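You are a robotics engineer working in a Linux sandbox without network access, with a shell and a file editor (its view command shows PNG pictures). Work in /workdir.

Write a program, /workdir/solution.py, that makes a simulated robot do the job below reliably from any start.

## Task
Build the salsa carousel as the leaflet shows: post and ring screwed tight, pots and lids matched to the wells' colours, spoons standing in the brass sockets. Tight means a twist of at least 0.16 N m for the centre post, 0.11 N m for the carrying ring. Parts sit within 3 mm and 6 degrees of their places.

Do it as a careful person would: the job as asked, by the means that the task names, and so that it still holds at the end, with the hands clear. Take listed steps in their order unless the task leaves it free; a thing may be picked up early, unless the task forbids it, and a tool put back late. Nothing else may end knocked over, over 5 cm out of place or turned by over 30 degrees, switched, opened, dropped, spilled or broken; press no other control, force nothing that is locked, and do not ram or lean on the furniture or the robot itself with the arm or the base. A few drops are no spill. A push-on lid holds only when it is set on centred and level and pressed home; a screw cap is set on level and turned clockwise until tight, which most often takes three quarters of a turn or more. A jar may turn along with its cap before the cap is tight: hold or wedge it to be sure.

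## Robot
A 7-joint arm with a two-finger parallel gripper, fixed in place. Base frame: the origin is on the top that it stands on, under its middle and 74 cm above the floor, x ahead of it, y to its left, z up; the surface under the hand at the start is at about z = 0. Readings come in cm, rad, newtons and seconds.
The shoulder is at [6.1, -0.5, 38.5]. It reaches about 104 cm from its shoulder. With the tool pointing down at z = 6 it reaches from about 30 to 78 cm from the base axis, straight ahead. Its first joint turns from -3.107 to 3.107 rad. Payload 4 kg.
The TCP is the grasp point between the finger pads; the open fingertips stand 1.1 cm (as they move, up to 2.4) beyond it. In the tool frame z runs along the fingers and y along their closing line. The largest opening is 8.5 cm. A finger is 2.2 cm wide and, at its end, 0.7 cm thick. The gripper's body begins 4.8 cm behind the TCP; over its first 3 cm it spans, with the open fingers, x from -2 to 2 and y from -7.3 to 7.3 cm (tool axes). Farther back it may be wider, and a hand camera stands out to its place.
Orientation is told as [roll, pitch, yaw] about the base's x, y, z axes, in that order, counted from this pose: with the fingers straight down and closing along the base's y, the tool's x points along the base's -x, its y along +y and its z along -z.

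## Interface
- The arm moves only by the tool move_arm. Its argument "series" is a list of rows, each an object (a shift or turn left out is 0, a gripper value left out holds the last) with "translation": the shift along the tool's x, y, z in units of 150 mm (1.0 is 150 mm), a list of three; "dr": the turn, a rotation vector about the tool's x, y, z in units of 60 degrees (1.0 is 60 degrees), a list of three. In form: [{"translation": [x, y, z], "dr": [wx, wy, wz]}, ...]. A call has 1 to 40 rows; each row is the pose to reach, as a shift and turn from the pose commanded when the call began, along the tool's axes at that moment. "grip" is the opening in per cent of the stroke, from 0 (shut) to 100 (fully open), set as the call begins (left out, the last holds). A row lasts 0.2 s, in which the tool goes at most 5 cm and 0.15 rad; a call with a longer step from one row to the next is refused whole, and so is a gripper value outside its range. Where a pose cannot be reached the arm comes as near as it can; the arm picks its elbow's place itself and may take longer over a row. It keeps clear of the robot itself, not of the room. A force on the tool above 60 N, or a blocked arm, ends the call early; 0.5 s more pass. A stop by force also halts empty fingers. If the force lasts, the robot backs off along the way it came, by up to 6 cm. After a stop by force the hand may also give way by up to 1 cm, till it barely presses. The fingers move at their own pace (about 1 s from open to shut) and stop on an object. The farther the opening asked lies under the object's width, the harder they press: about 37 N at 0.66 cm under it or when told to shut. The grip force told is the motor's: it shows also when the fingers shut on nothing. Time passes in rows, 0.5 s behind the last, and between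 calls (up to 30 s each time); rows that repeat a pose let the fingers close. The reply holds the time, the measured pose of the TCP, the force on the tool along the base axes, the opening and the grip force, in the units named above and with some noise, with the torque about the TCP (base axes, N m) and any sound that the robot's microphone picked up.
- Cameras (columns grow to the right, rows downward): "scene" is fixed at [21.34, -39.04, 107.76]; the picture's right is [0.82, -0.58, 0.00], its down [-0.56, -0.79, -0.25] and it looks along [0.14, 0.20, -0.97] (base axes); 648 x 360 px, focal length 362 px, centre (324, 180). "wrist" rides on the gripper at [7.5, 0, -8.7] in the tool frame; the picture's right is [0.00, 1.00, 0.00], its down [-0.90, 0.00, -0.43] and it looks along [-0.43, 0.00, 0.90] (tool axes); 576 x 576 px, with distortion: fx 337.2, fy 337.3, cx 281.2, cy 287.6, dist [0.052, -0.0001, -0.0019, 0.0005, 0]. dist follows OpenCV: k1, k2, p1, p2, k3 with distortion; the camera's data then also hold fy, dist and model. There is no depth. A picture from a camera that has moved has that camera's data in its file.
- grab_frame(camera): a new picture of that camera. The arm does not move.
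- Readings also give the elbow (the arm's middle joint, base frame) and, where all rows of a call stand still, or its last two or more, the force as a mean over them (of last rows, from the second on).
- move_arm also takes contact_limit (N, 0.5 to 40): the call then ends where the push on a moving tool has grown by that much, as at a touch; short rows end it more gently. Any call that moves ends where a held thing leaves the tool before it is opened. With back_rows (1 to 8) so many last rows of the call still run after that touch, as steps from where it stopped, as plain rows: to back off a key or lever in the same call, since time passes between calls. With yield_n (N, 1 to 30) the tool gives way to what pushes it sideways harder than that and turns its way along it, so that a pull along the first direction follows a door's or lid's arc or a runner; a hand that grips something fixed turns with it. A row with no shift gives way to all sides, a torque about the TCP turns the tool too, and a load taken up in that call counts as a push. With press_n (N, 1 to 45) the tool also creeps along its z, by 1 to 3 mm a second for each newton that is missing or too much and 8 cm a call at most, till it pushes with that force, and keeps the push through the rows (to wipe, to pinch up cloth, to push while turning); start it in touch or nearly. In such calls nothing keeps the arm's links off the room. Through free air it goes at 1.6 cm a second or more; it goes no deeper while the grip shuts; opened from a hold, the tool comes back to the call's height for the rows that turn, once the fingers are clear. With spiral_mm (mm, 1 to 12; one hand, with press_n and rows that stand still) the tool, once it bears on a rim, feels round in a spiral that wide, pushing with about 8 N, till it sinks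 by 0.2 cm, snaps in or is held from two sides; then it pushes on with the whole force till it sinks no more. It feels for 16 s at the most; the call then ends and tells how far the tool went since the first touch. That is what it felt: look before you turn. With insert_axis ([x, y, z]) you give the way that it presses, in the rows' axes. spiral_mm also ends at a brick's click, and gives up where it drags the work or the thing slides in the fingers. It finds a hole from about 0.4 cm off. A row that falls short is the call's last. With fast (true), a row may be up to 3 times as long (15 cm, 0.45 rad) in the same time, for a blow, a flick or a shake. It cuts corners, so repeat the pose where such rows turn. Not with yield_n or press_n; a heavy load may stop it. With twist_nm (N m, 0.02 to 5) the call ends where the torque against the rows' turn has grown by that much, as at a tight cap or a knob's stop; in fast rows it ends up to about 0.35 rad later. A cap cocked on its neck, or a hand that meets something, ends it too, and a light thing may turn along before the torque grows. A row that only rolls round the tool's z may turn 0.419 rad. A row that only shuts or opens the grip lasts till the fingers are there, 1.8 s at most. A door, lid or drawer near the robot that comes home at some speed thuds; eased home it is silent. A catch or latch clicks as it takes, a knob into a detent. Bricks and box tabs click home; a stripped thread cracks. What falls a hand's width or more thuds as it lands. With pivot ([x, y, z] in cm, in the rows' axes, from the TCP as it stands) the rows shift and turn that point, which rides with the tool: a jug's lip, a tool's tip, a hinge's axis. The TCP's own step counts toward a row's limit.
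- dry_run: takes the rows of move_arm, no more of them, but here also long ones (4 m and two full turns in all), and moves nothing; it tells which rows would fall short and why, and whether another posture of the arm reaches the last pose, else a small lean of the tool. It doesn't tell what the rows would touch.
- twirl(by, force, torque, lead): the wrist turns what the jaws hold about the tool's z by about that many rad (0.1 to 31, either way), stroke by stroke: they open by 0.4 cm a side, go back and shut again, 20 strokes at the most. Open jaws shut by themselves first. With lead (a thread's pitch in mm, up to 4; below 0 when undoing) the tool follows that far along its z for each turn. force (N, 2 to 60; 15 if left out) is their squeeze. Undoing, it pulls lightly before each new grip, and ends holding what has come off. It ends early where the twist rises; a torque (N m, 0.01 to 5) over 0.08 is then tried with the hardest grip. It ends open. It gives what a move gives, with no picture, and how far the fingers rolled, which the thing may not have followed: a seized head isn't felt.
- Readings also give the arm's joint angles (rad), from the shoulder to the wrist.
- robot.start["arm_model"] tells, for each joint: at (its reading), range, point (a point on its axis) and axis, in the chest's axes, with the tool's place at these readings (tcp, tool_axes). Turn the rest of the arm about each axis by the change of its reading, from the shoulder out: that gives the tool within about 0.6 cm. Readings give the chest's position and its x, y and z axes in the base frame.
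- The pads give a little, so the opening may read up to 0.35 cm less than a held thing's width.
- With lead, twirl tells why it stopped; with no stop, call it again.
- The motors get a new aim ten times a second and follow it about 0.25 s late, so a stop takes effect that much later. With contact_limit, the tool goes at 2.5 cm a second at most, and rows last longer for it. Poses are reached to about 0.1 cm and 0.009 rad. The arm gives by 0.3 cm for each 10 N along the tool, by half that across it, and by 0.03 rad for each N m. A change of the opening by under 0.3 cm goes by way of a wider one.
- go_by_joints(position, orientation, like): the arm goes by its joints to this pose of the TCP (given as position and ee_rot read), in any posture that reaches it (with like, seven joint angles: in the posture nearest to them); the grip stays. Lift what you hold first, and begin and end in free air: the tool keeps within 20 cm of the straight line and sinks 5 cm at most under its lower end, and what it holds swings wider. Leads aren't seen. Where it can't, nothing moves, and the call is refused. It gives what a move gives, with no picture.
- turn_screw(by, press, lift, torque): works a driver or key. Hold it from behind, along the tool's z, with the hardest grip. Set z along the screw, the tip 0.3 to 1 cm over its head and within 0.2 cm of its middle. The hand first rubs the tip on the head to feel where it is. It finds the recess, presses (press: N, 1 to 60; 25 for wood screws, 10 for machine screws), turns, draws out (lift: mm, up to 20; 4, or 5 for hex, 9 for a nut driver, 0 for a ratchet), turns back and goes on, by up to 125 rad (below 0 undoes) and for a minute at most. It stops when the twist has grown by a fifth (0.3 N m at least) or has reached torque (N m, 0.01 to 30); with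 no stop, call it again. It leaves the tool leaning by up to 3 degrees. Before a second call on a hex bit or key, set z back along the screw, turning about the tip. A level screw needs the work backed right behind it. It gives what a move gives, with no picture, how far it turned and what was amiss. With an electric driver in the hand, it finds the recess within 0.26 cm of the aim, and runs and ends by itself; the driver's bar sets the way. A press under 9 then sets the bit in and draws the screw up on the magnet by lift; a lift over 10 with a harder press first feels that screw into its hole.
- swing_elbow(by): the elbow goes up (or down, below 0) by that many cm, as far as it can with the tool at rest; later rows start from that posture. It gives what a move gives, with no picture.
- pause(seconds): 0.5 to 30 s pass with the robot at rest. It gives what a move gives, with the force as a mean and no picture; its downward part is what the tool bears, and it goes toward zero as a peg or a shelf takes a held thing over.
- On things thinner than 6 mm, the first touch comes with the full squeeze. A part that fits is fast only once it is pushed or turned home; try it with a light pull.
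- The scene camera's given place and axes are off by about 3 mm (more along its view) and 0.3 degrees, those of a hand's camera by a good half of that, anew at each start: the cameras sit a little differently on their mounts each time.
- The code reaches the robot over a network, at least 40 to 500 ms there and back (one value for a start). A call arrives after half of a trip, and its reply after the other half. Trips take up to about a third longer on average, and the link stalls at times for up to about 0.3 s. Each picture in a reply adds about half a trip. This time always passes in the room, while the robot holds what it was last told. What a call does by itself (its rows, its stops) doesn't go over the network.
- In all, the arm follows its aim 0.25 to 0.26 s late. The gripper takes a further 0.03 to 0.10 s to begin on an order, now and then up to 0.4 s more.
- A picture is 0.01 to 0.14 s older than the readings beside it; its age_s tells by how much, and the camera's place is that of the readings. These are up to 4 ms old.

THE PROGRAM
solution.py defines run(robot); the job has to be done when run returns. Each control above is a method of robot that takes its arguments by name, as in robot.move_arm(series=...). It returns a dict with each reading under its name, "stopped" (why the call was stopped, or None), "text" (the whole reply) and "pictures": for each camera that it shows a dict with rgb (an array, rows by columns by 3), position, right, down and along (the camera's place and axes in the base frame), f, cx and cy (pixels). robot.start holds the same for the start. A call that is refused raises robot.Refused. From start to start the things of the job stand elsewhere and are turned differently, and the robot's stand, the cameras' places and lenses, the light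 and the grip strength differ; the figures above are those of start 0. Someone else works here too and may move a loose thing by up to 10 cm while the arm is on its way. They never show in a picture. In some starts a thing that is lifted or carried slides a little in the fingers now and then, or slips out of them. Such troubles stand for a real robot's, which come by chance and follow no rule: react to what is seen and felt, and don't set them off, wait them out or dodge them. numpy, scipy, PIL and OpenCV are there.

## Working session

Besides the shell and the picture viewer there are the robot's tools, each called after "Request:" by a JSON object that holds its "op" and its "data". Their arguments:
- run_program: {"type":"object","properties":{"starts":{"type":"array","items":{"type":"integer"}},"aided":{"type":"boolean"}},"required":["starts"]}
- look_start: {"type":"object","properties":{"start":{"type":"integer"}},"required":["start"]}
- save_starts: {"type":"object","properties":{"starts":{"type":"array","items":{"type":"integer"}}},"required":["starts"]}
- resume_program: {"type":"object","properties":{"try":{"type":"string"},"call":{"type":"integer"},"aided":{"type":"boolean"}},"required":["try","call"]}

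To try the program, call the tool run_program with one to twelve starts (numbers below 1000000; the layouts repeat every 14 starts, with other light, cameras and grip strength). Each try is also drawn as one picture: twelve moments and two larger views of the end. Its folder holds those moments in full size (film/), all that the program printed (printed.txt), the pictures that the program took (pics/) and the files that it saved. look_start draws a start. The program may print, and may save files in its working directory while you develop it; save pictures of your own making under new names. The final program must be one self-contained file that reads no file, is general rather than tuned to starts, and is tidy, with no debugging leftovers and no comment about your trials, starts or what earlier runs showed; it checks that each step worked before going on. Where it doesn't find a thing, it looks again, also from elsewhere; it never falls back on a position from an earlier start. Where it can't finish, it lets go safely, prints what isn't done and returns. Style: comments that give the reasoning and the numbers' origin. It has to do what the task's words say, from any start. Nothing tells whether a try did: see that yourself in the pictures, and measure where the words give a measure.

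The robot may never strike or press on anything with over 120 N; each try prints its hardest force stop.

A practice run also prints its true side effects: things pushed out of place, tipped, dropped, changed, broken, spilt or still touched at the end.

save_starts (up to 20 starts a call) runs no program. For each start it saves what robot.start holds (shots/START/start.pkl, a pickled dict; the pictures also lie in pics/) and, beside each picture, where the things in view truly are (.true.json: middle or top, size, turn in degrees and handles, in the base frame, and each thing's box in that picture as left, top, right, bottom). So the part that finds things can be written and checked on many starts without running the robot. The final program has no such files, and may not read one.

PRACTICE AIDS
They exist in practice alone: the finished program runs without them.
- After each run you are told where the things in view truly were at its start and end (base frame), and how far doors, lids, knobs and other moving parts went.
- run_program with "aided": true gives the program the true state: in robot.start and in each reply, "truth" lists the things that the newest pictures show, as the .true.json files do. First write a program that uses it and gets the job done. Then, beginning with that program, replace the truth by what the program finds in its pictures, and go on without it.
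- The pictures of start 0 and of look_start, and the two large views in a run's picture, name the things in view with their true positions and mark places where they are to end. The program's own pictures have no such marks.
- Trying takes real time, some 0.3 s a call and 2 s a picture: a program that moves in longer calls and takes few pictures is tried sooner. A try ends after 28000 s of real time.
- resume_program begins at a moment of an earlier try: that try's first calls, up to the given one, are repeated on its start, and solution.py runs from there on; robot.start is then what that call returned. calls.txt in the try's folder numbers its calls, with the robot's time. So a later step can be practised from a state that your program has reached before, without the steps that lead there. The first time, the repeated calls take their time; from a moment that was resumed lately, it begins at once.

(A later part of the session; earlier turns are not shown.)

```bash
cd /workdir; cat src/a_base.py src/b_shape.py src/c_hand.py src/d_view.py src/e_fit.py
```

```text
import collections
import copy
import functools
import itertools
import math

import cv2
import numpy as np
from scipy.spatial.transform import Rotation
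from scipy.stats import qmc

PI = np.pi
UP = np.array([0.0, 0.0, 1.0])
TOOL_DOWN = np.diag([-1.0, 1.0, -1.0])  # the tool's axes at roll = pitch = yaw = 0


# ---------------------------------------------------------------- poses

def rot(vector):
    x, y, z = vector
    angle = max(math.sqrt(x * x + y * y + z * z), 1e-12)
    skew = np.array([[0, -z, y], [z, 0, -x], [-y, x, 0]]) / angle
    return np.eye(3) + math.sin(angle) * skew + (1 - math.cos(angle)) * skew @ skew


def rotvec(matrix):
    return Rotation.from_matrix(matrix).as_rotvec()


def rot_z(angle):
    return rot([0.0, 0.0, angle])


def wrap(angle):
    return (angle + PI) % (2 * PI) - PI


def unit(vector):
    return vector / np.maximum(np.linalg.norm(vector, axis=-1, keepdims=True), 1e-12)


def heading(vector):
    return np.arctan2(vector[1], vector[0])


def level(angle):
    return np.array([np.cos(angle), np.sin(angle), 0.0])


def swing(way):
    """The shortest turn from straight down to that direction, as a rotation vector."""
    x, y, z = way
    return np.array([y, -x, 0]) * math.atan2(math.hypot(x, y), -z) / max(math.hypot(x, y), 1e-12)


class Pose:
    """A place p and axes R. a * b chains poses, a(points) maps points, a + v shifts in the base frame."""

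    def __init__(self, p=(0, 0, 0), R=np.eye(3)):
        self.p, self.R = np.array(p, float), np.array(R, float)

    def __mul__(self, other):
        return Pose(self(other.p), self.R @ other.R)

    def __add__(self, shift):
        return Pose(self.p + shift, self.R)

    def __call__(self, points):
        return np.asarray(points, float) @ self.R.T + self.p

    def inv(self):
        return Pose(-self.R.T @ self.p, self.R.T)

    def nudged(self, twist):
        """Shifted by twist[:3] along its own axes and turned by twist[3:] about them."""
        return self * Pose(twist[:3], rot(twist[3:]))

    def toward(self, other, share):
        return Pose(self.p + share * (other.p - self.p), self.R @ rot(share * rotvec(self.R.T @ other.R)))

    def distance(self, other):
        return np.linalg.norm(other.p - self.p)

    def angle(self, other):
        return np.arccos(np.clip((np.sum(self.R * other.R) - 1) / 2, -1, 1))

    @property
    def yaw(self):
        return heading(self.R[:, 0])

    @property
    def tilt(self):
        return np.arccos(np.clip(self.R[2, 2], -1, 1))


def upright(x, y, z=0.0, yaw=0.0):
    return Pose((x, y, z), rot_z(yaw))


def spin(angle):
    return Pose(R=rot_z(angle))


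def flat(point):
    return point * (1, 1, 0)


def best(options):
    """The option whose first item, its worth, is highest."""
    return max(options, key=lambda option: option[0])


# ---------------------------------------------------------------- shapes

MESH = 0.4  # cm between the points that stand for a surface


def circle(r, z, count=None):
    count = count or max(8, int(2 * PI * r / 0.25))
    a = (np.arange(count) + 0.5) * 2 * PI / count
    return np.c_[r * np.cos(a), r * np.sin(a), np.full(count, z)]


class Lathe:
    """A turned body. Its profile of (r, z) runs outward along the bottom, up, and inward over the top."""

    CELL = 0.02

    def __init__(self, profile, at=(0, 0, 0), axes=np.eye(3), crease=0.6):
        self.profile = np.array(profile, float)
        self.at, self.axes = np.array(at, float), np.array(axes, float)
        self.back = np.linalg.inv(self.axes)
        self.runs = np.roll(self.profile, -1, 0) - self.profile
        self.normals = unit(self.runs[:, ::-1] * [1, -1])
        bend = np.arctan2(self.runs[:, 1], self.runs[:, 0])
        self.sharp = wrap(bend - np.roll(bend, 1)) > crease
        self.low, high = self.profile[:, 1].min(), self.profile[:, 1].max()
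        wide = self.profile[:, 0].max()
        self.middle = self.outward([0, 0, (self.low + high) / 2])
        self.reach = np.hypot(wide, (high - self.low) / 2) * np.linalg.norm(self.axes, 2)
        # The section, shrunk a little so that a ray that grazes the body counts as free.
        section = np.zeros((int((high - self.low) / self.CELL) + 5, int(wide / self.CELL) + 3), np.uint8)
        cv2.fillPoly(section, [np.int32(np.round((self.profile - [0, self.low]) / self.CELL + [0, 2]))], 1)
        self.section = cv2.erode(section, np.ones((5, 5), np.uint8)).astype(bool)

    def outward(self, points):
        return np.asarray(points, float) @ self.axes.T + self.at

    def holds(self, points):
        q = (points - self.at) @ self.back.T
        row = np.clip((q[..., 2] - self.low) / self.CELL + 2.5, 0, self.section.shape[0] - 1)
        col = np.minimum(np.hypot(q[..., 0], q[..., 1]) / self.CELL + 0.5, self.section.shape[1] - 1)
        return self.section[row.astype(int), col.astype(int)]

    def edges(self, eye):
        """Points on the creases and on the outline as seen from eye, and the edges' directions there."""
        eye = self.back @ (eye - self.at)
        points, ways = [], []
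        for k, ((r, z), (nr, nz)) in enumerate(zip(self.profile, self.normals)):
            if r > 0:
                ring = circle(r, z)
                out, rise = ring[:, :2] @ eye[:2] / r - r, eye[2] - z
                front, before = nr * out + nz * rise > 0, self.normals[k - 1] @ [out, rise + 0 * out] > 0
                ring = ring[(front | before) if self.sharp[k] else (front != before)]
                points.append(ring)
                ways.append(np.cross(UP, ring))
            # A cone's outline lies at the two bearings where its normal is square to the line of sight.
            dr, dz = self.runs[k]
            if abs(nr) > 1e-3 and r + r + dr > 0:
                cosine = (r - nz * (eye[2] - z) / nr) / max(np.hypot(*eye[:2]), 1e-6)
                count = int(np.ceil(np.hypot(dr, dz) / 0.25))
                for side in (1, -1) if abs(cosine) < 1 else ():
                    e = level(heading(eye) + side * np.arccos(cosine))
                    way = e * dr + UP * dz
                    points.append(e * r + UP * z + np.outer((np.arange(count) + 0.5) / count, way))
                    ways.append(np.tile(way, (count, 1)))
        return self.outward(np.vstack(points)), unit(np.vstack(ways) @ self.axes.T)

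    def skin(self):
        """Points all over the surface."""
        return self.outward(np.vstack([circle(*(start + t * run), max(4, int(2 * PI * (start + t * run)[0] / MESH)))
                                       for start, run in zip(self.profile, self.runs)
                                       for t in np.arange(0, 1, 1 / np.ceil(np.linalg.norm(run) / MESH + 1e-6))]))


class Mark(Lathe):
    """A painted circle or the mouth of a recess: an edge without a body."""

    def __init__(self, r, z, at=(0, 0, 0)):
        super().__init__([(r, z - 0.01), (r, z), (r - 0.01, z)], at)
        self.sharp = np.array([False, True, False])

    def edges(self, eye):
        ring = circle(*self.profile[1])
        return self.outward(ring), unit(np.cross(UP, ring))


class Box:
    def __init__(self, low, high):
        low, high = np.array(low, float), np.array(high, float)
        self.middle, self.half = (low + high) / 2, (high - low) / 2
        self.reach = np.linalg.norm(self.half)

    def holds(self, points):
        return np.all(np.abs(points - self.middle) < self.half - 0.04, -1)

    def edges(self, eye):
        points, ways = [], []
        for k in range(3):
            along = np.arange(0.12 - self.half[k], self.half[k], 0.25)
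            for signs in ((0, 1, 1), (0, 1, -1), (0, -1, 1), (0, -1, -1)):
                points.append(self.middle + np.roll(signs, k) * self.half + np.outer(along, np.eye(3)[k]))
                ways.append(np.tile(np.eye(3)[k], (len(along), 1)))
        return np.vstack(points), np.vstack(ways)

    def skin(self):
        grid = np.stack(np.meshgrid(*[np.linspace(-h, h, int(2 * h / MESH) + 2) for h in self.half]), -1)
        grid = grid.reshape(-1, 3)
        return self.middle + grid[np.any(np.abs(grid) > self.half - 1e-6, 1)]


def edges_of(bodies, eye):
    return map(np.vstack, zip(*[body.edges(eye) for body in bodies]))


def hidden(points, eye, things):
    """Which points lie behind one of the (bodies, pose) things, by walking along the lines of sight."""
    result = np.zeros(len(points), bool)
    for bodies, pose in things:
        local = pose.inv()
        start = local(points)
        rays = unit(local(eye) - start)
        for body in bodies:
            if isinstance(body, Mark):
                continue
            ahead = np.sum((body.middle - start) * rays, 1)
            chord2 = body.reach ** 2 - np.sum((body.middle - start) ** 2, 1) + ahead ** 2
            chord = np.sqrt(np.maximum(chord2, 0))
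            near = np.flatnonzero((chord2 > 0) & (ahead + chord > 0) & ~result)
            if len(near):
                steps = np.maximum(ahead - chord, 0.1)[near, None] + np.arange(0, 2 * body.reach, 0.16)
                result[near] = body.holds(start[near, None] + steps[..., None] * rays[near, None]).any(1)
    return result


# ---------------------------------------------------------------- the hand

def fingertip(width):
    """How far the fingertips stand beyond the TCP: they swing on 5.7 cm links, from 2.4 shut to 1.1 open."""
    return 2.4 - 5.7 + np.sqrt(5.7 ** 2 - max(width / 2 - 0.63, 0) ** 2)


def hand_prisms(width):
    """The gripper as convex (y, z) outlines, each with its half thickness along the tool's x."""
    y, tip = width / 2, fingertip(width)
    angle = np.arcsin(min((y - 0.57) / 5.75, 1)) + 0.1
    knuckle = np.array([3.06, -8.35]) + 3.17 * level(0.68 - angle)[:2]
    side = [([(y, tip), (y + 0.75, tip), (y + 1.4, tip - 2.2), (y + 1.4, tip - 3.75), (y, tip - 3.75)], 1.1),
            ([(y + 0.1, tip - 3.75), (y + 1.4, tip - 3.2), (y + 3.2, tip - 4.8), knuckle + (0.7, 0),
              (3.0, -9.0), (0.6, -7.7)], 1.95)]
    palm = np.array([(-3.7, -6.3), (3.7, -6.3), (3.7, -14), (-3.7, -14)]), 3.5
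    return [(np.array(outline) * (s, 1), half) for outline, half in side for s in (1, -1)] + [palm]


def hand_corners(width):
    return [np.vstack([np.c_[np.full(len(outline), x), outline] for x in (-half, half)])
            for outline, half in hand_prisms(width)]


@functools.lru_cache(None)
def hand_skin(width):
    """Points on the fingers, the palm, the last link and the camera, in the tool's axes."""
    points = []
    for outline, half in hand_prisms(width)[:-1]:
        for a, b in zip(outline, np.roll(outline, -1, 0)):
            yz = np.linspace(a, b, int(np.linalg.norm(b - a) / 0.6) + 2)
            points += [np.c_[np.full(len(yz), x), yz] for x in np.linspace(-half, half, int(half / 0.3) + 2)]
    points += [circle(r, z, 24) for r, z in ((0.8, -6.3), (1.8, -6.3), (2.8, -6.3), (3.6, -6.6), (3.8, -8), (3.8, -10))]
    points += [circle(4.6, z, 24) for z in range(-14, -34, -3)]
    points.append(Box((3, -4.6, -12), (10, 4.6, -7.5)).skin()[::5])
    return np.vstack(points)


def hand_axes(yaw, pitch=0.0):
    """Fingers down, closing across yaw; the camera stands out against yaw. Pitch leans the hand toward yaw."""
    return rot_z(yaw) @ rot([0, pitch, 0]) @ TOOL_DOWN



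# ---------------------------------------------------------------- pictures

def sample(image, uv):
    flat = np.float32(uv).reshape(-1, 2)
    padded = np.zeros((-(-len(flat) // 1024) * 1024, 2), np.float32)  # remap takes no maps over 32767 long
    padded[:len(flat)] = flat
    found = cv2.remap(image, padded.reshape(-1, 1024, 2), None, cv2.INTER_LINEAR, borderMode=cv2.BORDER_CONSTANT)
    return found.reshape((-1,) + image.shape[2:])[:len(flat)].reshape(uv.shape[:-1] + image.shape[2:])


def camera_of(picture):
    u, _, vt = np.linalg.svd(np.array([picture['right'], picture['down'], picture['along']], float).T)
    return Pose(picture['position'], u @ vt)


class View:
    """A picture of the wrist camera, freed of its lens's distortion.

    mount is the correction of the camera's given place, shared by all views. free marks what the hand doesn't hide.
    """

    def __init__(self, picture, tool, width, mount):
        self.given, self.tool, self.mount = camera_of(picture), tool, mount
        self.lens = np.array([[picture['f'], 0, picture['cx']], [0, picture.get('fy', picture['f']), picture['cy']],
                              [0, 0, 1]])
        rgb = np.float32(picture['rgb'])
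        maps = cv2.initUndistortRectifyMap(self.lens, np.array(picture.get('dist', np.zeros(5)), float), None,
                                           self.lens, rgb.shape[1::-1], cv2.CV_32FC1)
        self.soft = np.maximum(cv2.remap(cv2.GaussianBlur(rgb, (0, 0), 0.6), *maps, cv2.INTER_LANCZOS4), 0)
        hand = cv2.remap(np.zeros(rgb.shape[:2], np.uint8), *maps, cv2.INTER_NEAREST, borderValue=1)
        for corners in hand_corners(width):
            corners[:, 2] = np.maximum(corners[:, 2], -8.0)  # the rest lies behind the camera
            cv2.fillConvexPoly(hand, cv2.convexHull(np.int32(np.clip(self.project(tool(corners)), -3000, 3000))), 1)
        hand[[0, -1]] = hand[:, [0, -1]] = 1
        self.free = np.float32(1 - cv2.dilate(hand, np.ones((9, 9), np.uint8)))
        self.paints = None

    @property
    def camera(self):
        return self.given.nudged(self.mount)

    def project(self, points):
        q = self.camera.inv()(points) @ self.lens.T
        return q[..., :2] / np.maximum(q[..., 2:], 1e-3)

    def pixels(self, places, points):
        """The flat index of the pixel of each place + each point. What is out of view falls on the picture's border."""
        camera, (height, width) = self.camera, self.free.shape
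        a, b = (np.float32(self.lens @ (array @ camera.R).T) for array in (places - camera.p, points))
        scale = 1 / np.maximum(a[2, :, None] + b[2], 1e-3)
        u, v = (np.int32(np.clip((a[k, :, None] + b[k]) * scale + 0.5, 0, end - 1))
                for k, end in enumerate((width, height)))
        return v * width + u

    def shows(self, points):
        return sample(self.free, self.project(points)) > 0.99

    def from_hand(self):
        """The same view in the tool's axes."""
        view = copy.copy(self)
        view.given = self.tool.inv() * self.given
        return view

# ---------------------------------------------------------------- fitting shapes to edges

class Trace:
    """The edges that a shape at a pose should show in a view, and the picture's contrast across each of them."""

    STEP = 0.5   # pixels between samples across an edge
    FAINT = 0.012  # change of log brightness per pixel: about twice what wood grain gives

    def __init__(self, view, bodies, pose, others, span):
        self.view = view
        eye = view.camera.p
        points, ways = edges_of(bodies, pose.inv()(eye))
        keep = np.flatnonzero(view.shows(pose(points)))
        keep = keep[~hidden(pose(points[keep]), eye, [(bodies, pose)] + list(others))]
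        self.points, ways = points[keep], ways[keep]
        self.uv = view.project(pose(self.points))
        along = view.project(pose(self.points + 0.05 * ways)) - self.uv
        # An edge that runs along the line of sight is short in the picture and counts for little.
        self.weight = np.minimum(np.linalg.norm(along, axis=1) * 5 / 3.0, 1)
        along = unit(along)
        self.normal = along[:, ::-1] * (1, -1)
        self.offsets = np.arange(-span - 1, span + 1.1, self.STEP)
        if not len(keep):
            self.contrast = np.zeros((0, len(self.offsets)))
            return
        line = self.uv[:, None] + self.offsets[:, None] * self.normal[:, None]
        strip = sum(sample(view.soft, line + t * along[:, None]) for t in (-1.2, 0, 1.2)) / 3
        self.contrast = np.linalg.norm(np.gradient(strip, self.STEP, axis=1), axis=2) / np.sqrt(3)
        # Taken as a share of the brightness there, an edge is as strong in the shade as in the light.
        self.contrast *= (sample(view.free, line) > 0.99) / (strip.mean((1, 2))[:, None] + 30)

    def shift(self, pose):
        """How many pixels each edge point moves across its edge when the shape takes this pose."""
        return np.sum((self.view.project(pose(self.points)) - self.uv) * self.normal, 1)

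    def support(self, shifts):
        """How much edge there is at these shifts; the last axis runs over the points."""
        c = self.contrast
        crest = c - 0.35 * (np.roll(c, 4, 1) + np.roll(c, -4, 1))  # favours sharp edges over shading
        worth = np.clip(crest, 0, None)
        worth = worth / (worth + 2 * self.FAINT) * self.weight[:, None]
        worth[:, [0, -1]] = 0
        index = np.clip(np.rint((shifts - self.offsets[0]) / self.STEP), 0, len(self.offsets) - 1).astype(int)
        return worth[np.arange(len(c)), index].sum(-1)

    def crests(self, within):
        """For each point the sub-pixel place of the best edge within so many pixels, and the trust in it."""
        c = self.contrast
        peak = np.zeros_like(c)
        peak[:, 1:-1] = c[:, 1:-1] * (c[:, 1:-1] >= c[:, :-2]) * (c[:, 1:-1] > c[:, 2:]) * (c[:, :-2] * c[:, 2:] > 0)
        rank = np.sqrt(peak) * (peak > self.FAINT) * np.clip(1 - (self.offsets / within) ** 2 / 2, 0, None)
        rows, k = np.arange(len(c)), np.clip(rank.argmax(1), 1, c.shape[1] - 2)
        left, top, right = c[rows, k - 1], c[rows, k], c[rows, k + 1]
        place = self.offsets[k] + self.STEP * np.clip((left - right) / (2 * (left + right - 2 * top) - 1e-9), -1, 1)
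        return place, (rank[rows, k] > 0) * top / (top + 2 * self.FAINT) * self.weight


def solve(residuals, prior, scales):
    """Robust Gauss-Newton from zero. residuals(x) gives (pixels, trust); prior is the spread expected of x.

    In each round, residuals over that round's scale count for less.
    """
    x = np.zeros(len(prior))
    r, trust = residuals(x)
    jacobian = np.array([(residuals(step)[0] - r) / 1e-4 for step in np.eye(len(x)) * 1e-4]).T
    for scale in scales:
        weight = trust / (1 + ((r + jacobian @ x) / scale) ** 2)
        x = -np.linalg.solve(jacobian.T * weight @ jacobian + np.diag(np.asarray(prior, float) ** -2.0),
                             jacobian.T * weight @ r)
    return x


def twists(pose, frame, spans):
    """Moves of a part along and about the axes of frame, by spans (x, y, z, then the turns), in its own axes."""
    local = frame.inv() * pose
    moves = np.diag(np.array(spans, float))[np.flatnonzero(spans)]
    return np.c_[(moves[:, :3] + np.cross(moves[:, 3:], local.p)) @ local.R, moves[:, 3:] @ local.R]


Fit = collections.namedtuple('Fit', 'pose support count')


def fit(views, bodies, pose, spans, frame=None, others=()):
    """Moves a shape onto the edges in the views, searching within spans along and about the axes of frame.

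    The result tells what share of its visible edges the pictures bear out, and how many points of them are in view.
    """
    free = twists(pose, frame or Pose(pose.p), spans)

    def traces(span):
        made = [Trace(view, bodies, pose, others, span) for view in views]
        return [trace for trace in made if len(trace.points) > 3]

    def slopes(trace):
        return np.array([trace.shift(pose.nudged(1e-3 * twist)) * 1e3 for twist in free])

    # Coarse: score a spread of moves against the contrast profiles, twice, the second time more finely.
    spread = qmc.Halton(len(free), scramble=False).random(500 * len(free)) * 2 - 1
    spread[0] = 0
    nearest = min(np.linalg.norm(view.camera.p - pose(bodies[0].middle)) for view in views)
    for scale in 1.0, 0.3:
        seen = traces(min(40.0, 3 + scale * 450 / nearest * max(*spans[:3], 4 * max(spans[3:]))))
        if not seen:
            return Fit(pose, 0.0, 0)
        score = sum(trace.support(scale * spread @ slopes(trace)) for trace in seen)
        pose = pose.nudged(scale * spread[np.argmax(score * (1 - 0.03 * scale * np.sum(spread ** 2, 1)))] @ free)
    # Fine: least squares on the nearest crests.
    for within in 2.0, 1.2:
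        seen = traces(3)
        if not seen:
            return Fit(pose, 0.0, 0)
        place, trust = map(np.concatenate, zip(*[trace.crests(within) for trace in seen]))

        def residuals(x):
            return np.concatenate([trace.shift(pose.nudged(x @ free)) for trace in seen]) - place, trust

        x = solve(residuals, np.full(len(free), 0.5), [0.6] * 4)
        left = residuals(x)[0]
        pose = pose.nudged(x @ free)
    weight = np.concatenate([trace.weight for trace in seen])
    return Fit(pose, np.average((trust > 0) & (np.abs(left) < 0.9), weights=weight), weight.sum())


def calibrate(views, things):
    """Corrects the camera's mount, shared by the views, together with the places of the (bodies, pose) things."""
    mount, poses = views[0].mount, [pose for _, pose in things]
    slide = np.eye(6)[[0, 1, 5]]
    for slack in 0.9, 0.25:
        # Each view is first fitted by itself, so that the right edges are matched however far off the mount is.
        seen = []
        for (k, (bodies, _)), view in itertools.product(enumerate(things), views):
            others = things[:k] + things[k + 1:]
            alone = fit([view], bodies, poses[k], (slack, slack, 0, 0, 0, 0), others=others)
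            if alone.support > 0.6 and alone.count > 25:
                seen.append((k, Trace(view, bodies, alone.pose, others, 4)))
        if not seen:
            break
        place, trust = map(np.concatenate, zip(*[trace.crests(1.5) for _, trace in seen]))
        before = mount.copy()

        def placed(x):
            mount[:] = before + x[:6]
            return [pose.nudged(step @ slide) for pose, step in zip(poses, x[6:].reshape(-1, 3))]

        def residuals(x):
            moved = placed(x)
            return np.concatenate([trace.shift(moved[k]) for k, trace in seen]) - place, trust

        prior = [0.2] * 3 + [0.005] * 3 + [0.3, 0.3, 0.02] * len(things)
        poses = placed(solve(residuals, prior, np.geomspace(30, 0.6, 12)))
    return poses
```

```bash
cd /workdir; cat src/f_parts.py src/g_detect.py
```

```text
# ---------------------------------------------------------------- the kit

WOOD, DARK, WHITE, BROWN, RED, GREEN, YELLOW, CLAY, OPEN = (1 << k for k in range(9))
COLOURS = {'yellow': YELLOW, 'red': RED, 'green': GREEN}  # the order of the wells, anticlockwise
GLAZES = dict(COLOURS, red=RED | CLAY)                     # in the shade, red glaze looks like clay
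WELLS = [6.2 * level(k * 2 * PI / 3) for k in range(3)]   # in the turntable's axes, x toward the yellow well
SOCKETS = [7.4 * level((k + 0.5) * 2 * PI / 3) for k in range(3)]
ROUND = 24                                                 # a round part is tried at so many turns
LEANS = (0, -0.1, -0.2, -0.3, 0.15)                        # pitches of the hand that keep it off the post
ANY_TILT = np.linspace(0, PI, 13)
LONG_TILT = np.r_[0, PI / 2 + 0.15 * np.arange(-9, 6)]     # a long thin thing hardly stands on its head
HOLES = [np.array([x, 0.0, 0.0]) for x in (-6, 0, 6)]     # in the spoon block


def rings(*sizes, count=12):
    return np.vstack([circle(r, z, count) for r, z in sizes])


def row_of(xs, ys, z):
    return np.array([(x, y, z) for x in xs for y in ys], float)


class Part:
    """A thing of the kit: origin in the middle of its underside, z up. Sizes are in cm, from close-up pictures.

    probes: (paints, points) where the upright part shows one of these paints, or none of them if negative.
    paints: what it may look like from any side.     alike: how many turns about z look the same.
    coat: (paints, points) that tell it from others of its shape, if not all of its surface does.
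    tilts: the tilts at which it may come to rest.    steady: the tilt from which it drops back upright.
    height, girth: where it is gripped from above, across one of the yaws, and how wide it is there.
    waists: heights to grip it at from any side.      depth: from first overlapping its seat till it rests there.
    travel, torque: how far its thread then draws it down, and the twist that the task calls tight.
    """

    def __init__(self, name, bodies, probes, paints, coat=None, alike=ROUND, tilts=(0,), steady=0.0,
                 height=0.0, girth=0.0, yaws=(0,), pitches=(0,), waists=(), depth=0.0, travel=0.0, torque=0.0):
        self.name, self.bodies, self.probes, self.paints, self.alike = name, bodies, probes, paints, alike
        self.tilts, self.steady, self.girth, self.waists, self.depth = tilts, steady, girth, waists, depth
        self.travel, self.torque = travel, torque
        self.grips = [Pose((0, 0, height), hand_axes(yaw, pitch)) for yaw in yaws for pitch in pitches]
        self.skin = np.vstack([body.skin() for body in bodies if not isinstance(body, Mark)])
        self.coat = coat or (paints, self.skin)
        self.radius = np.hypot(self.skin[:, 0], self.skin[:, 1]).max()
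        self.middle = self.skin[:, 2].max() / 2 * UP
        self.size = max(self.radius, self.middle[2])
        self.base = self.offset = None  # what carries it (None: nothing that moves), and its pose on that
        self.last = None                # where it was before it got lost

    @property
    def pose(self):
        if self.base is None or self.offset is None:
            return self.offset
        return self.base.pose and self.base.pose * self.offset

    @property
    def fallen(self):
        """Whether it tilts too far to be gripped from above."""
        return bool(self.waists) and self.pose.tilt > 0.45

    def put(self, pose, base=None):
        self.base, self.offset = base, base.pose.inv() * pose if base else pose

    def lose(self):
        self.last, self.base, self.offset = self.pose or self.last, None, None

    def rides_on(self, other):
        return isinstance(self.base, Part) and (self.base is other or self.base.rides_on(other))

    def spins(self):
        return [spin(k * 2 * PI / self.alike) for k in range(self.alike)]

    def attitudes(self):
        """The ways it may stand or lie, so closely spaced that its ends move by some 7 mm from one to the next."""
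        for tilt in self.tilts:
            ways = np.linspace(0, 2 * PI, int(2 * PI * abs(np.sin(tilt)) * self.size / 0.7) + 1, False)
            turns = (0, PI / 2) if tilt else np.arange(0, 2 * PI / self.alike, 0.7 / self.radius)
            for way, turn in itertools.product(ways, (0,) if self.alike == ROUND else turns):
                yield rot_z(way) @ rot([0, tilt, 0]) @ rot_z(turn)


def make_foot():
    disc = Lathe([(0, 0), (7.8, 0), (7.98, 0.4), (7.98, 1.15), (7.7, 1.35), (0, 1.8)], crease=PI)
    spindle = Lathe([(0, 1.5), (0.6, 1.5), (0.6, 6.53), (0.39, 6.63), (0.39, 7.7), (0.3, 7.8), (0, 7.8)], crease=1)
    probes = [(DARK, rings((4, 1.6), (7.3, 1.4))), (-DARK, rings((9, 0.5), count=24))]
    return Part('foot', [disc, spindle], probes, DARK)


def make_bearing():
    body = Lathe([(0.65, 0), (2.32, 0), (2.37, 0.05), (2.37, 0.95), (2.32, 1), (0.65, 1)], crease=1)
    probes = [(YELLOW, rings((1.2, 1), (1.9, 1))), (-YELLOW, rings((3, 0.5))), (-YELLOW, rings((0.15, 1), count=4))]
    return Part('bearing ring', [body], probes, YELLOW, tilts=ANY_TILT[:7], steady=1.0,
                height=2.4, girth=4.7, waists=(0.5,), depth=6.0)


def make_turntable():
    bodies = [Lathe([(0.65, 0), (9.7, 0), (9.81, 0.15), (9.81, 1.38), (9.7, 1.48), (0.65, 1.48)], crease=1.2),
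              Lathe([(0.63, 1.2), (1.77, 1.2), (1.77, 3.61), (0.63, 3.61)])]
    bodies += [Mark(r, 1.48, well) for well in WELLS for r in (3.2, 2.51)]
    bodies += [Lathe([(0.56, 1.2), (0.89, 1.2), (0.89, 3.86), (0.56, 3.86)], socket) for socket in SOCKETS]
    probes = [(BROWN, rings((1.2, 3.6), (9.4, 1.4))), (-BROWN, rings((11, 0.7), count=18))]
    probes += [(paint, rings((2.8, 1.5), (1.2, 1.2), count=6) + well) for paint, well in zip(COLOURS.values(), WELLS)]
    return Part('turntable', bodies, probes, BROWN | RED | GREEN | YELLOW, alike=1, tilts=np.arange(12) * 0.07,
                height=4.2, girth=3.5, yaws=np.arange(24) * PI / 12, depth=5.0)


def make_post():
    wood = Lathe([(0, 0), (1.48, 0), (1.5, 1.69), (1.08, 2.42), (1.08, 3.63), (1.39, 5.1), (1.4, 7.62), (1.09, 8.57),
                  (0, 8.57)])
    stud = Lathe([(0, 8.3), (0.29, 8.3), (0.29, 9.42), (0.22, 9.54), (0, 9.54)], crease=PI)
    probes = [(WHITE, rings((0.08, 9.3), count=3)), (WOOD, rings((0.9, 8), (0.9, 5), (1, 1), count=6)),
              (WOOD, rings((2.5, 0)))]
    return Part('centre post', [wood, stud], probes, WOOD, tilts=LONG_TILT, steady=0.12,
                height=7.2, girth=2.8, waists=(6.3, 4.0, 1.0), depth=0.8, travel=0.5, torque=0.16)


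def make_ring():
    base = Lathe([(0, 0), (1.08, 0), (1.08, 1.23), (0.35, 1.8), (0, 1.8)])
    on_edge = rot([PI / 2, 0, 0])  # the loop stands in the part's xz plane
    loop = Lathe(circle(0.29, 0, 12)[:, :2] + (1.68, 0), (0, 0, 3.36), on_edge)
    probes = [(YELLOW, rings((0.5, 1.2), count=6)), (YELLOW, circle(1.68, 0, 12) @ on_edge.T + 3.36 * UP),
              (WOOD, rings((2.0, 0), (2.8, 0)))]
    return Part('carrying ring', [base, loop], probes, YELLOW, alike=2, tilts=ANY_TILT[:10], steady=0.25,
                height=4.2, girth=0.6, waists=(3.36, 0.7), depth=0.65, travel=0.4, torque=0.11)


def make_pot(colour):
    body = Lathe([(0, 0), (2.28, 0), (2.28, 0.65), (2.9, 1.9), (3.0, 2.5), (2.93, 4.4), (2.99, 5.26), (2.64, 5.26),
                  (2.64, 2.8), (1.8, 0.8), (0, 0.8)], crease=1.7)
    paint = COLOURS[colour]
    probes = [(CLAY, rings((1, 5.2), (2.1, 5.2), count=8)), (-CLAY, rings((3.4, 5.2))),
              (paint, rings((2.87, 5.2), count=24))]
    band = [Mark(2.99, 3.29), Mark(2.96, 4.07)]
    outside = rings((1.4, 0), (2.2, 0.4), (2.45, 1.3), (2.85, 2.5), (2.85, 4.7), (2.82, 5.26), count=24)
    return Part(colour + ' pot', [body, Mark(2.64, 5.26)] + band, probes, paint | CLAY, (GLAZES[colour], outside),
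                tilts=ANY_TILT, steady=0.4, height=4.6, girth=5.9, pitches=LEANS, waists=(3.2,), depth=0.7)


def make_lid(colour):
    body = Lathe([(0, 0), (2.4, 0), (2.4, 0.69), (2.98, 0.69), (2.98, 0.99), (0.7, 1.76), (0.65, 2.2), (0.88, 2.37),
                  (0.88, 3.26), (0.7, 3.42), (0, 3.42)], crease=1.4)
    paint = COLOURS[colour]
    probes = [(paint, rings((1.6, 1.5), (2.6, 1.1))), (WOOD, rings((3.8, 0.6))),
              (paint, rings((0.2, 1.7), (0.3, 3.2), count=4))]
    return Part(colour + ' lid', [body], probes, GLAZES[colour], tilts=ANY_TILT, steady=0.9,
                height=4.2, girth=1.75, pitches=LEANS, waists=(0.85, 2.8), depth=0.7)


def make_block():
    bodies = [Box((-8, -1.8, 0), (8, 1.8, 3))] + [Mark(0.55, 3, hole) for hole in HOLES]
    along = np.linspace(-7.3, 7.3, 9)
    probes = [(BROWN, row_of(along, (-1.2, 1.2), 3)), (WOOD, row_of(along, (-3.8, 3.8), 1)),
              (WOOD, row_of((-10, 10), (-1.5, 0, 1.5), 1))]
    return Part('spoon block', bodies, probes, BROWN, alike=2)


def make_spoon(number):
    """The bowl is hollow toward the part's x."""
    handle = Lathe([(0, 0), (0.5, 0), (0.5, 7.58), (0, 7.58)])
    bowl = Lathe([(0, -0.77), (0.56, -0.77), (1.14, -0.5), (1.4, 0), (0, 0)], (0.385, 0, 9.46),
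                 [(0, 0, 1), (1, 0, 0), (0, 1.27, 0)], crease=1)
    return Part('spoon %d' % number, [handle, bowl], [], WOOD, alike=1, tilts=LONG_TILT, steady=0.1,
                height=10.9, girth=0.8, yaws=(PI / 2, -PI / 2), pitches=(0, -0.25, 0.25),
                waists=(6.0, 4.5, 3.0, 9.5, 1.2), depth=2.45)


def make_leaflet():
    """An A3 page on a stand; the origin is in the middle of its foot and it leans back toward y by 27 degrees."""
    along = np.linspace(-20.3, 20.3, 15)
    margins = np.vstack([row_of((-20.6, 20.6), (0.51 * z,), z) for z in (2, 4, 6, 8)])
    page = Part('leaflet', [Box((-21, 0, 0), (21, 19.3, 0.5))],
                [(WHITE, row_of(along, (0.25,), 0.5)), (WOOD, row_of(along, (-1.2,), 0)), (WHITE, margins),
                 (-WHITE, row_of((-22.5, 22.5), (0, 0.5, 1), 0.3))], WHITE, alike=1)
    page.skin[:, 2] = np.minimum(page.skin[:, 1] / 0.47 + 1, 27)
    return page


# ---------------------------------------------------------------- finding things by their colours

def tints(view):
    """Red and blue against green, and brightness, all as logarithms."""
    log = np.log(view.soft + 4)
    return log[..., 0] - log[..., 1], log[..., 2] - log[..., 1], log[..., 1]


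def table_tint(views):
    """The table's commonest tint: the reference that takes out the light's colour cast."""
    maps = [np.dstack(tints(view)[:2]) for view in views]
    # The leaflet may fill a view, but within 48 cm of the robot most of what there is to see is table.
    near = rings(*[(r, 0) for r in range(28, 48)], count=300)
    rough = np.median(np.vstack([sample(tint, view.project(near[view.shows(near)]))
                                 for tint, view in zip(maps, views)]), 0)
    rest = np.vstack([tint[view.free > 0] for tint, view in zip(maps, views)]) - rough
    counts = cv2.GaussianBlur(np.histogram2d(*rest.T, 21, [(-0.105, 0.105)] * 2)[0], (0, 0), 1.5)
    return rough + 0.01 * (np.array(np.unravel_index(counts.argmax(), counts.shape)) - 10)


def paint_map(view, table):
    """For each pixel the paints that it may be. The bounds lie midway between the kit's colours and the table's."""
    u, v, light = tints(view)
    u, v = u - table[0], v - table[1]
    bare = (np.abs(u) < 0.05) & (np.abs(v) < 0.07) & (view.free > 0)
    light = light - (np.percentile(light[bare], 60) if bare.sum() > 500 else np.log(160))
    grey = (u < -0.05) & (u > -0.28) & (v > 0.13)
    paints = (WOOD * ((np.abs(u) < 0.09) & (v > -0.24) & (v < 0.12) & (light > -0.55))
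              + DARK * (grey & (light < -0.45)) + WHITE * (grey & (light > -0.55))
              + BROWN * ((u > 0) & (u < 0.28) & (v > -0.2) & (v < 0.22) & (light < -0.38))
              + RED * ((u > 0.22) & (v > -0.05) & (light > -1.3)) + GREEN * (u < -0.25)
              + YELLOW * ((v < -0.26) & (u > -0.1) & (u < 0.27) & (light > -0.8))
              + CLAY * ((u > 0.25) & (v < 0.08) & (light < -0.75)))
    return np.uint16((paints + OPEN) * (view.free > 0))


def paints_at(view, places, points):
    return view.paints.take(view.pixels(places, points))


def likeness(views, probes, places, axes):
    """How well the colours suit a part at each of the places: the geometric mean of its probes' shares of hits."""
    result = np.ones(len(places))
    for paint, points in probes:
        alive = np.flatnonzero(result > 0)
        hits, seen = np.zeros(len(alive)), np.zeros(len(alive))
        for view in views:
            paints = paints_at(view, places[alive], points @ axes.T)
            seen += (paints > 0).sum(1)
            hits += ((paints > 0) & ((paints & abs(paint) > 0) == (paint > 0))).sum(1)
        # One view can be fooled by what lies behind, so hits count fully only if a second one has some too.
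        share = hits / np.maximum(seen, min(1.5, 0.8 * len(views)) * len(points))
        result[alive] *= np.where(share > 0.12, share, 0)
    return result ** (1 / len(probes))


def candidates(views, part, places, most=6):
    """The best upright poses of a part at the places, by colour alone."""
    paint, points = part.probes[0]
    middle = points[np.argsort(np.hypot(points[:, 0], points[:, 1]))[:3]] * (0.5, 0.5, 1)
    places = places[np.any([paints_at(view, places, middle) & paint for view in views], (0, 2))]
    count = 1 if part.alike == ROUND else int(2 * PI * max(part.radius, 3) / part.alike / 0.9)
    turns = [rot_z(k * 2 * PI / part.alike / count) for k in range(count)]
    scores = np.array([likeness(views, part.probes, places, axes) for axes in turns])
    found, best = [], scores.max(0)
    while len(found) < most and best.size and best.max() > max([0.4] + [0.7 * score for score, _ in found]):
        k = best.argmax()
        found.append((best[k], Pose(places[k], turns[scores[:, k].argmax()])))
        best[np.linalg.norm(places - places[k], axis=1) < max(2, part.radius)] = 0
    return found


# ---------------------------------------------------------------- finding a thing however it lies

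WAYS = 8  # directions of edges that are told apart


def edge_maps(view, known):
    """For each direction, how clear an edge runs near each pixel. The known (bodies, pose) things' are left out."""
    dx, dy = (cv2.Sobel(view.soft, -1, *order, scale=1 / 8) / (view.soft.mean(2, keepdims=True) + 30)
              for order in ((1, 0), (0, 1)))
    xx, xy, yy = (dx * dx).mean(2), (dx * dy).mean(2), (dy * dy).mean(2)
    clear = view.free / (xx + yy + (2.5 * Trace.FAINT) ** 2)
    for k, (bodies, pose) in enumerate(known):
        for u, v in np.int32(Trace(view, bodies, pose, known[:k] + known[k + 1:], 0).uv + 0.5):
            cv2.circle(clear, (int(u), int(v)), 2, 0, -1)
    maps = []
    for angle in np.arange(WAYS) * 2 * PI / WAYS:
        along = np.clip(((yy - xx) * np.cos(angle) - 2 * xy * np.sin(angle)) * clear, 0, None) ** 2
        maps.append(cv2.GaussianBlur(cv2.dilate(np.float32(along), np.ones((5, 5), np.uint8)), (0, 0), 1.5))
    return np.array(maps)


def thinned(points, count):
    return points[np.linspace(0, len(points) - 1, min(count, len(points))).astype(int)]


def paint_share(views, part, middles, axes):
    """How much of the part would show its own paints, with its middle at each of the places."""
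    points = 0.8 * (thinned(part.skin, 14) - part.middle) @ axes.T
    paints = np.array([paints_at(view, middles, points) for view in views])
    return np.sum(paints & part.paints > 0, (0, 2)) / np.maximum(np.sum(paints > 0, (0, 2)), 20)


def coat_share(views, part, pose, others):
    """How much of what the views would show of the part's coat has its colour. All pots are clay inside."""
    paints, coat, hits = part.coat[0], pose(thinned(part.coat[1], 200)), [0]
    for view in views:
        seen = coat[view.shows(coat) & ~hidden(coat, view.camera.p, [(part.bodies, pose)] + others)]
        hits.extend(paints_at(view, seen, np.zeros((1, 3)))[:, 0] & paints > 0)
    return np.mean(hits)


def outline_share(views, maps, part, middles, axes):
    """How much of the part's outline the pictures would show, with its middle at each of the places."""
    total, seen, whole, centre = 0, 0, 0, middles.mean(0)
    for view, edge_map in zip(views, maps):
        eye = (view.camera.p - centre) @ axes + part.middle
        points, ways = (thinned(array, 70) for array in edges_of(part.bodies, eye))
        keep = ~hidden(points, eye, [(part.bodies, Pose())])
        points, ways = (points[keep] - part.middle) @ axes.T, ways[keep] @ axes.T
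        runs = view.project(centre + points + 0.1 * ways) - view.project(centre + points)
        way = np.rint(heading(runs.T) * WAYS / PI).astype(int) % WAYS
        pixels = view.pixels(middles, points)
        total = total + edge_map.take(pixels + np.int32(way * view.free.size)).sum(1)
        seen, whole = seen + view.free.take(pixels).sum(1), whole + len(points)
    return total / np.maximum(seen, 0.6 * whole)


def rummage(views, part, known, resting):
    """Tries the part at every attitude and at every place that resting(axes) gives for its middle."""
    maps, rough = [edge_maps(view, known) for view in views], []
    for axes in part.attitudes():
        middles = resting(axes)
        share = paint_share(views, part, middles, axes)
        middles, share = middles[share > 0.35], np.minimum(share[share > 0.35], 0.7)
        if len(middles):
            score = outline_share(views, maps, part, middles, axes) * share
            rough += [(score[k], Pose(middles[k], axes) * Pose(-part.middle)) for k in np.argsort(-score)[:4]]
    picks = []
    for _, pose in sorted(rough, key=lambda option: -option[0])[:400]:
        apart = [np.linalg.norm(pose(part.skin[::40]) - other(part.skin[::40]), axis=1).mean() for other in picks]
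        if min(apart, default=9) > 1.0 and len(picks) < 20:
            picks.append(pose)
    return picks


def overlap(part, pose, things):
    """How much of the part's core would lie inside the (bodies, pose) things."""
    core = pose(part.middle + 0.8 * (thinned(part.skin, 60) - part.middle))
    return np.mean(np.any([body.holds(place.inv()(core)) for bodies, place in things for body in bodies], 0))


def fit_freely(views, part, pose, others):
    """Fits a part that may have shifted or tilted any way by a few mm."""
    tilt = 0.5 / part.size
    turn = 0 if part.alike == ROUND else min(0.8 / part.radius, 0.3)
    return fit(views, part.bodies, pose, (0.4, 0.4, 0.5, tilt, tilt, turn), pose * Pose(part.middle), others)


def fit_any_turn(views, part, pose, others):
    """Fits a part that may have turned about its own axis. Colours tell apart what looks alike in outline."""
    count, options = max(8, int(2 * PI * part.radius / 1.7)), []
    for k in range(count // part.alike):
        turned = pose * spin(k * 2 * PI / count)
        found = fit(views, part.bodies, turned, (0.4, 0.4, 0, 0, 0, PI / count), turned, others)
        hits = [np.mean(paints_at(view, found.pose.p[None], points @ found.pose.R.T) & paint > 0)
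                for view in views for paint, points in part.probes if paint > 0]
        options.append((found.support + sum(hits) / max(len(hits), 1) + 0.04 * (k == 0), found))  # in doubt, as it was
    return best(options)[1]
```

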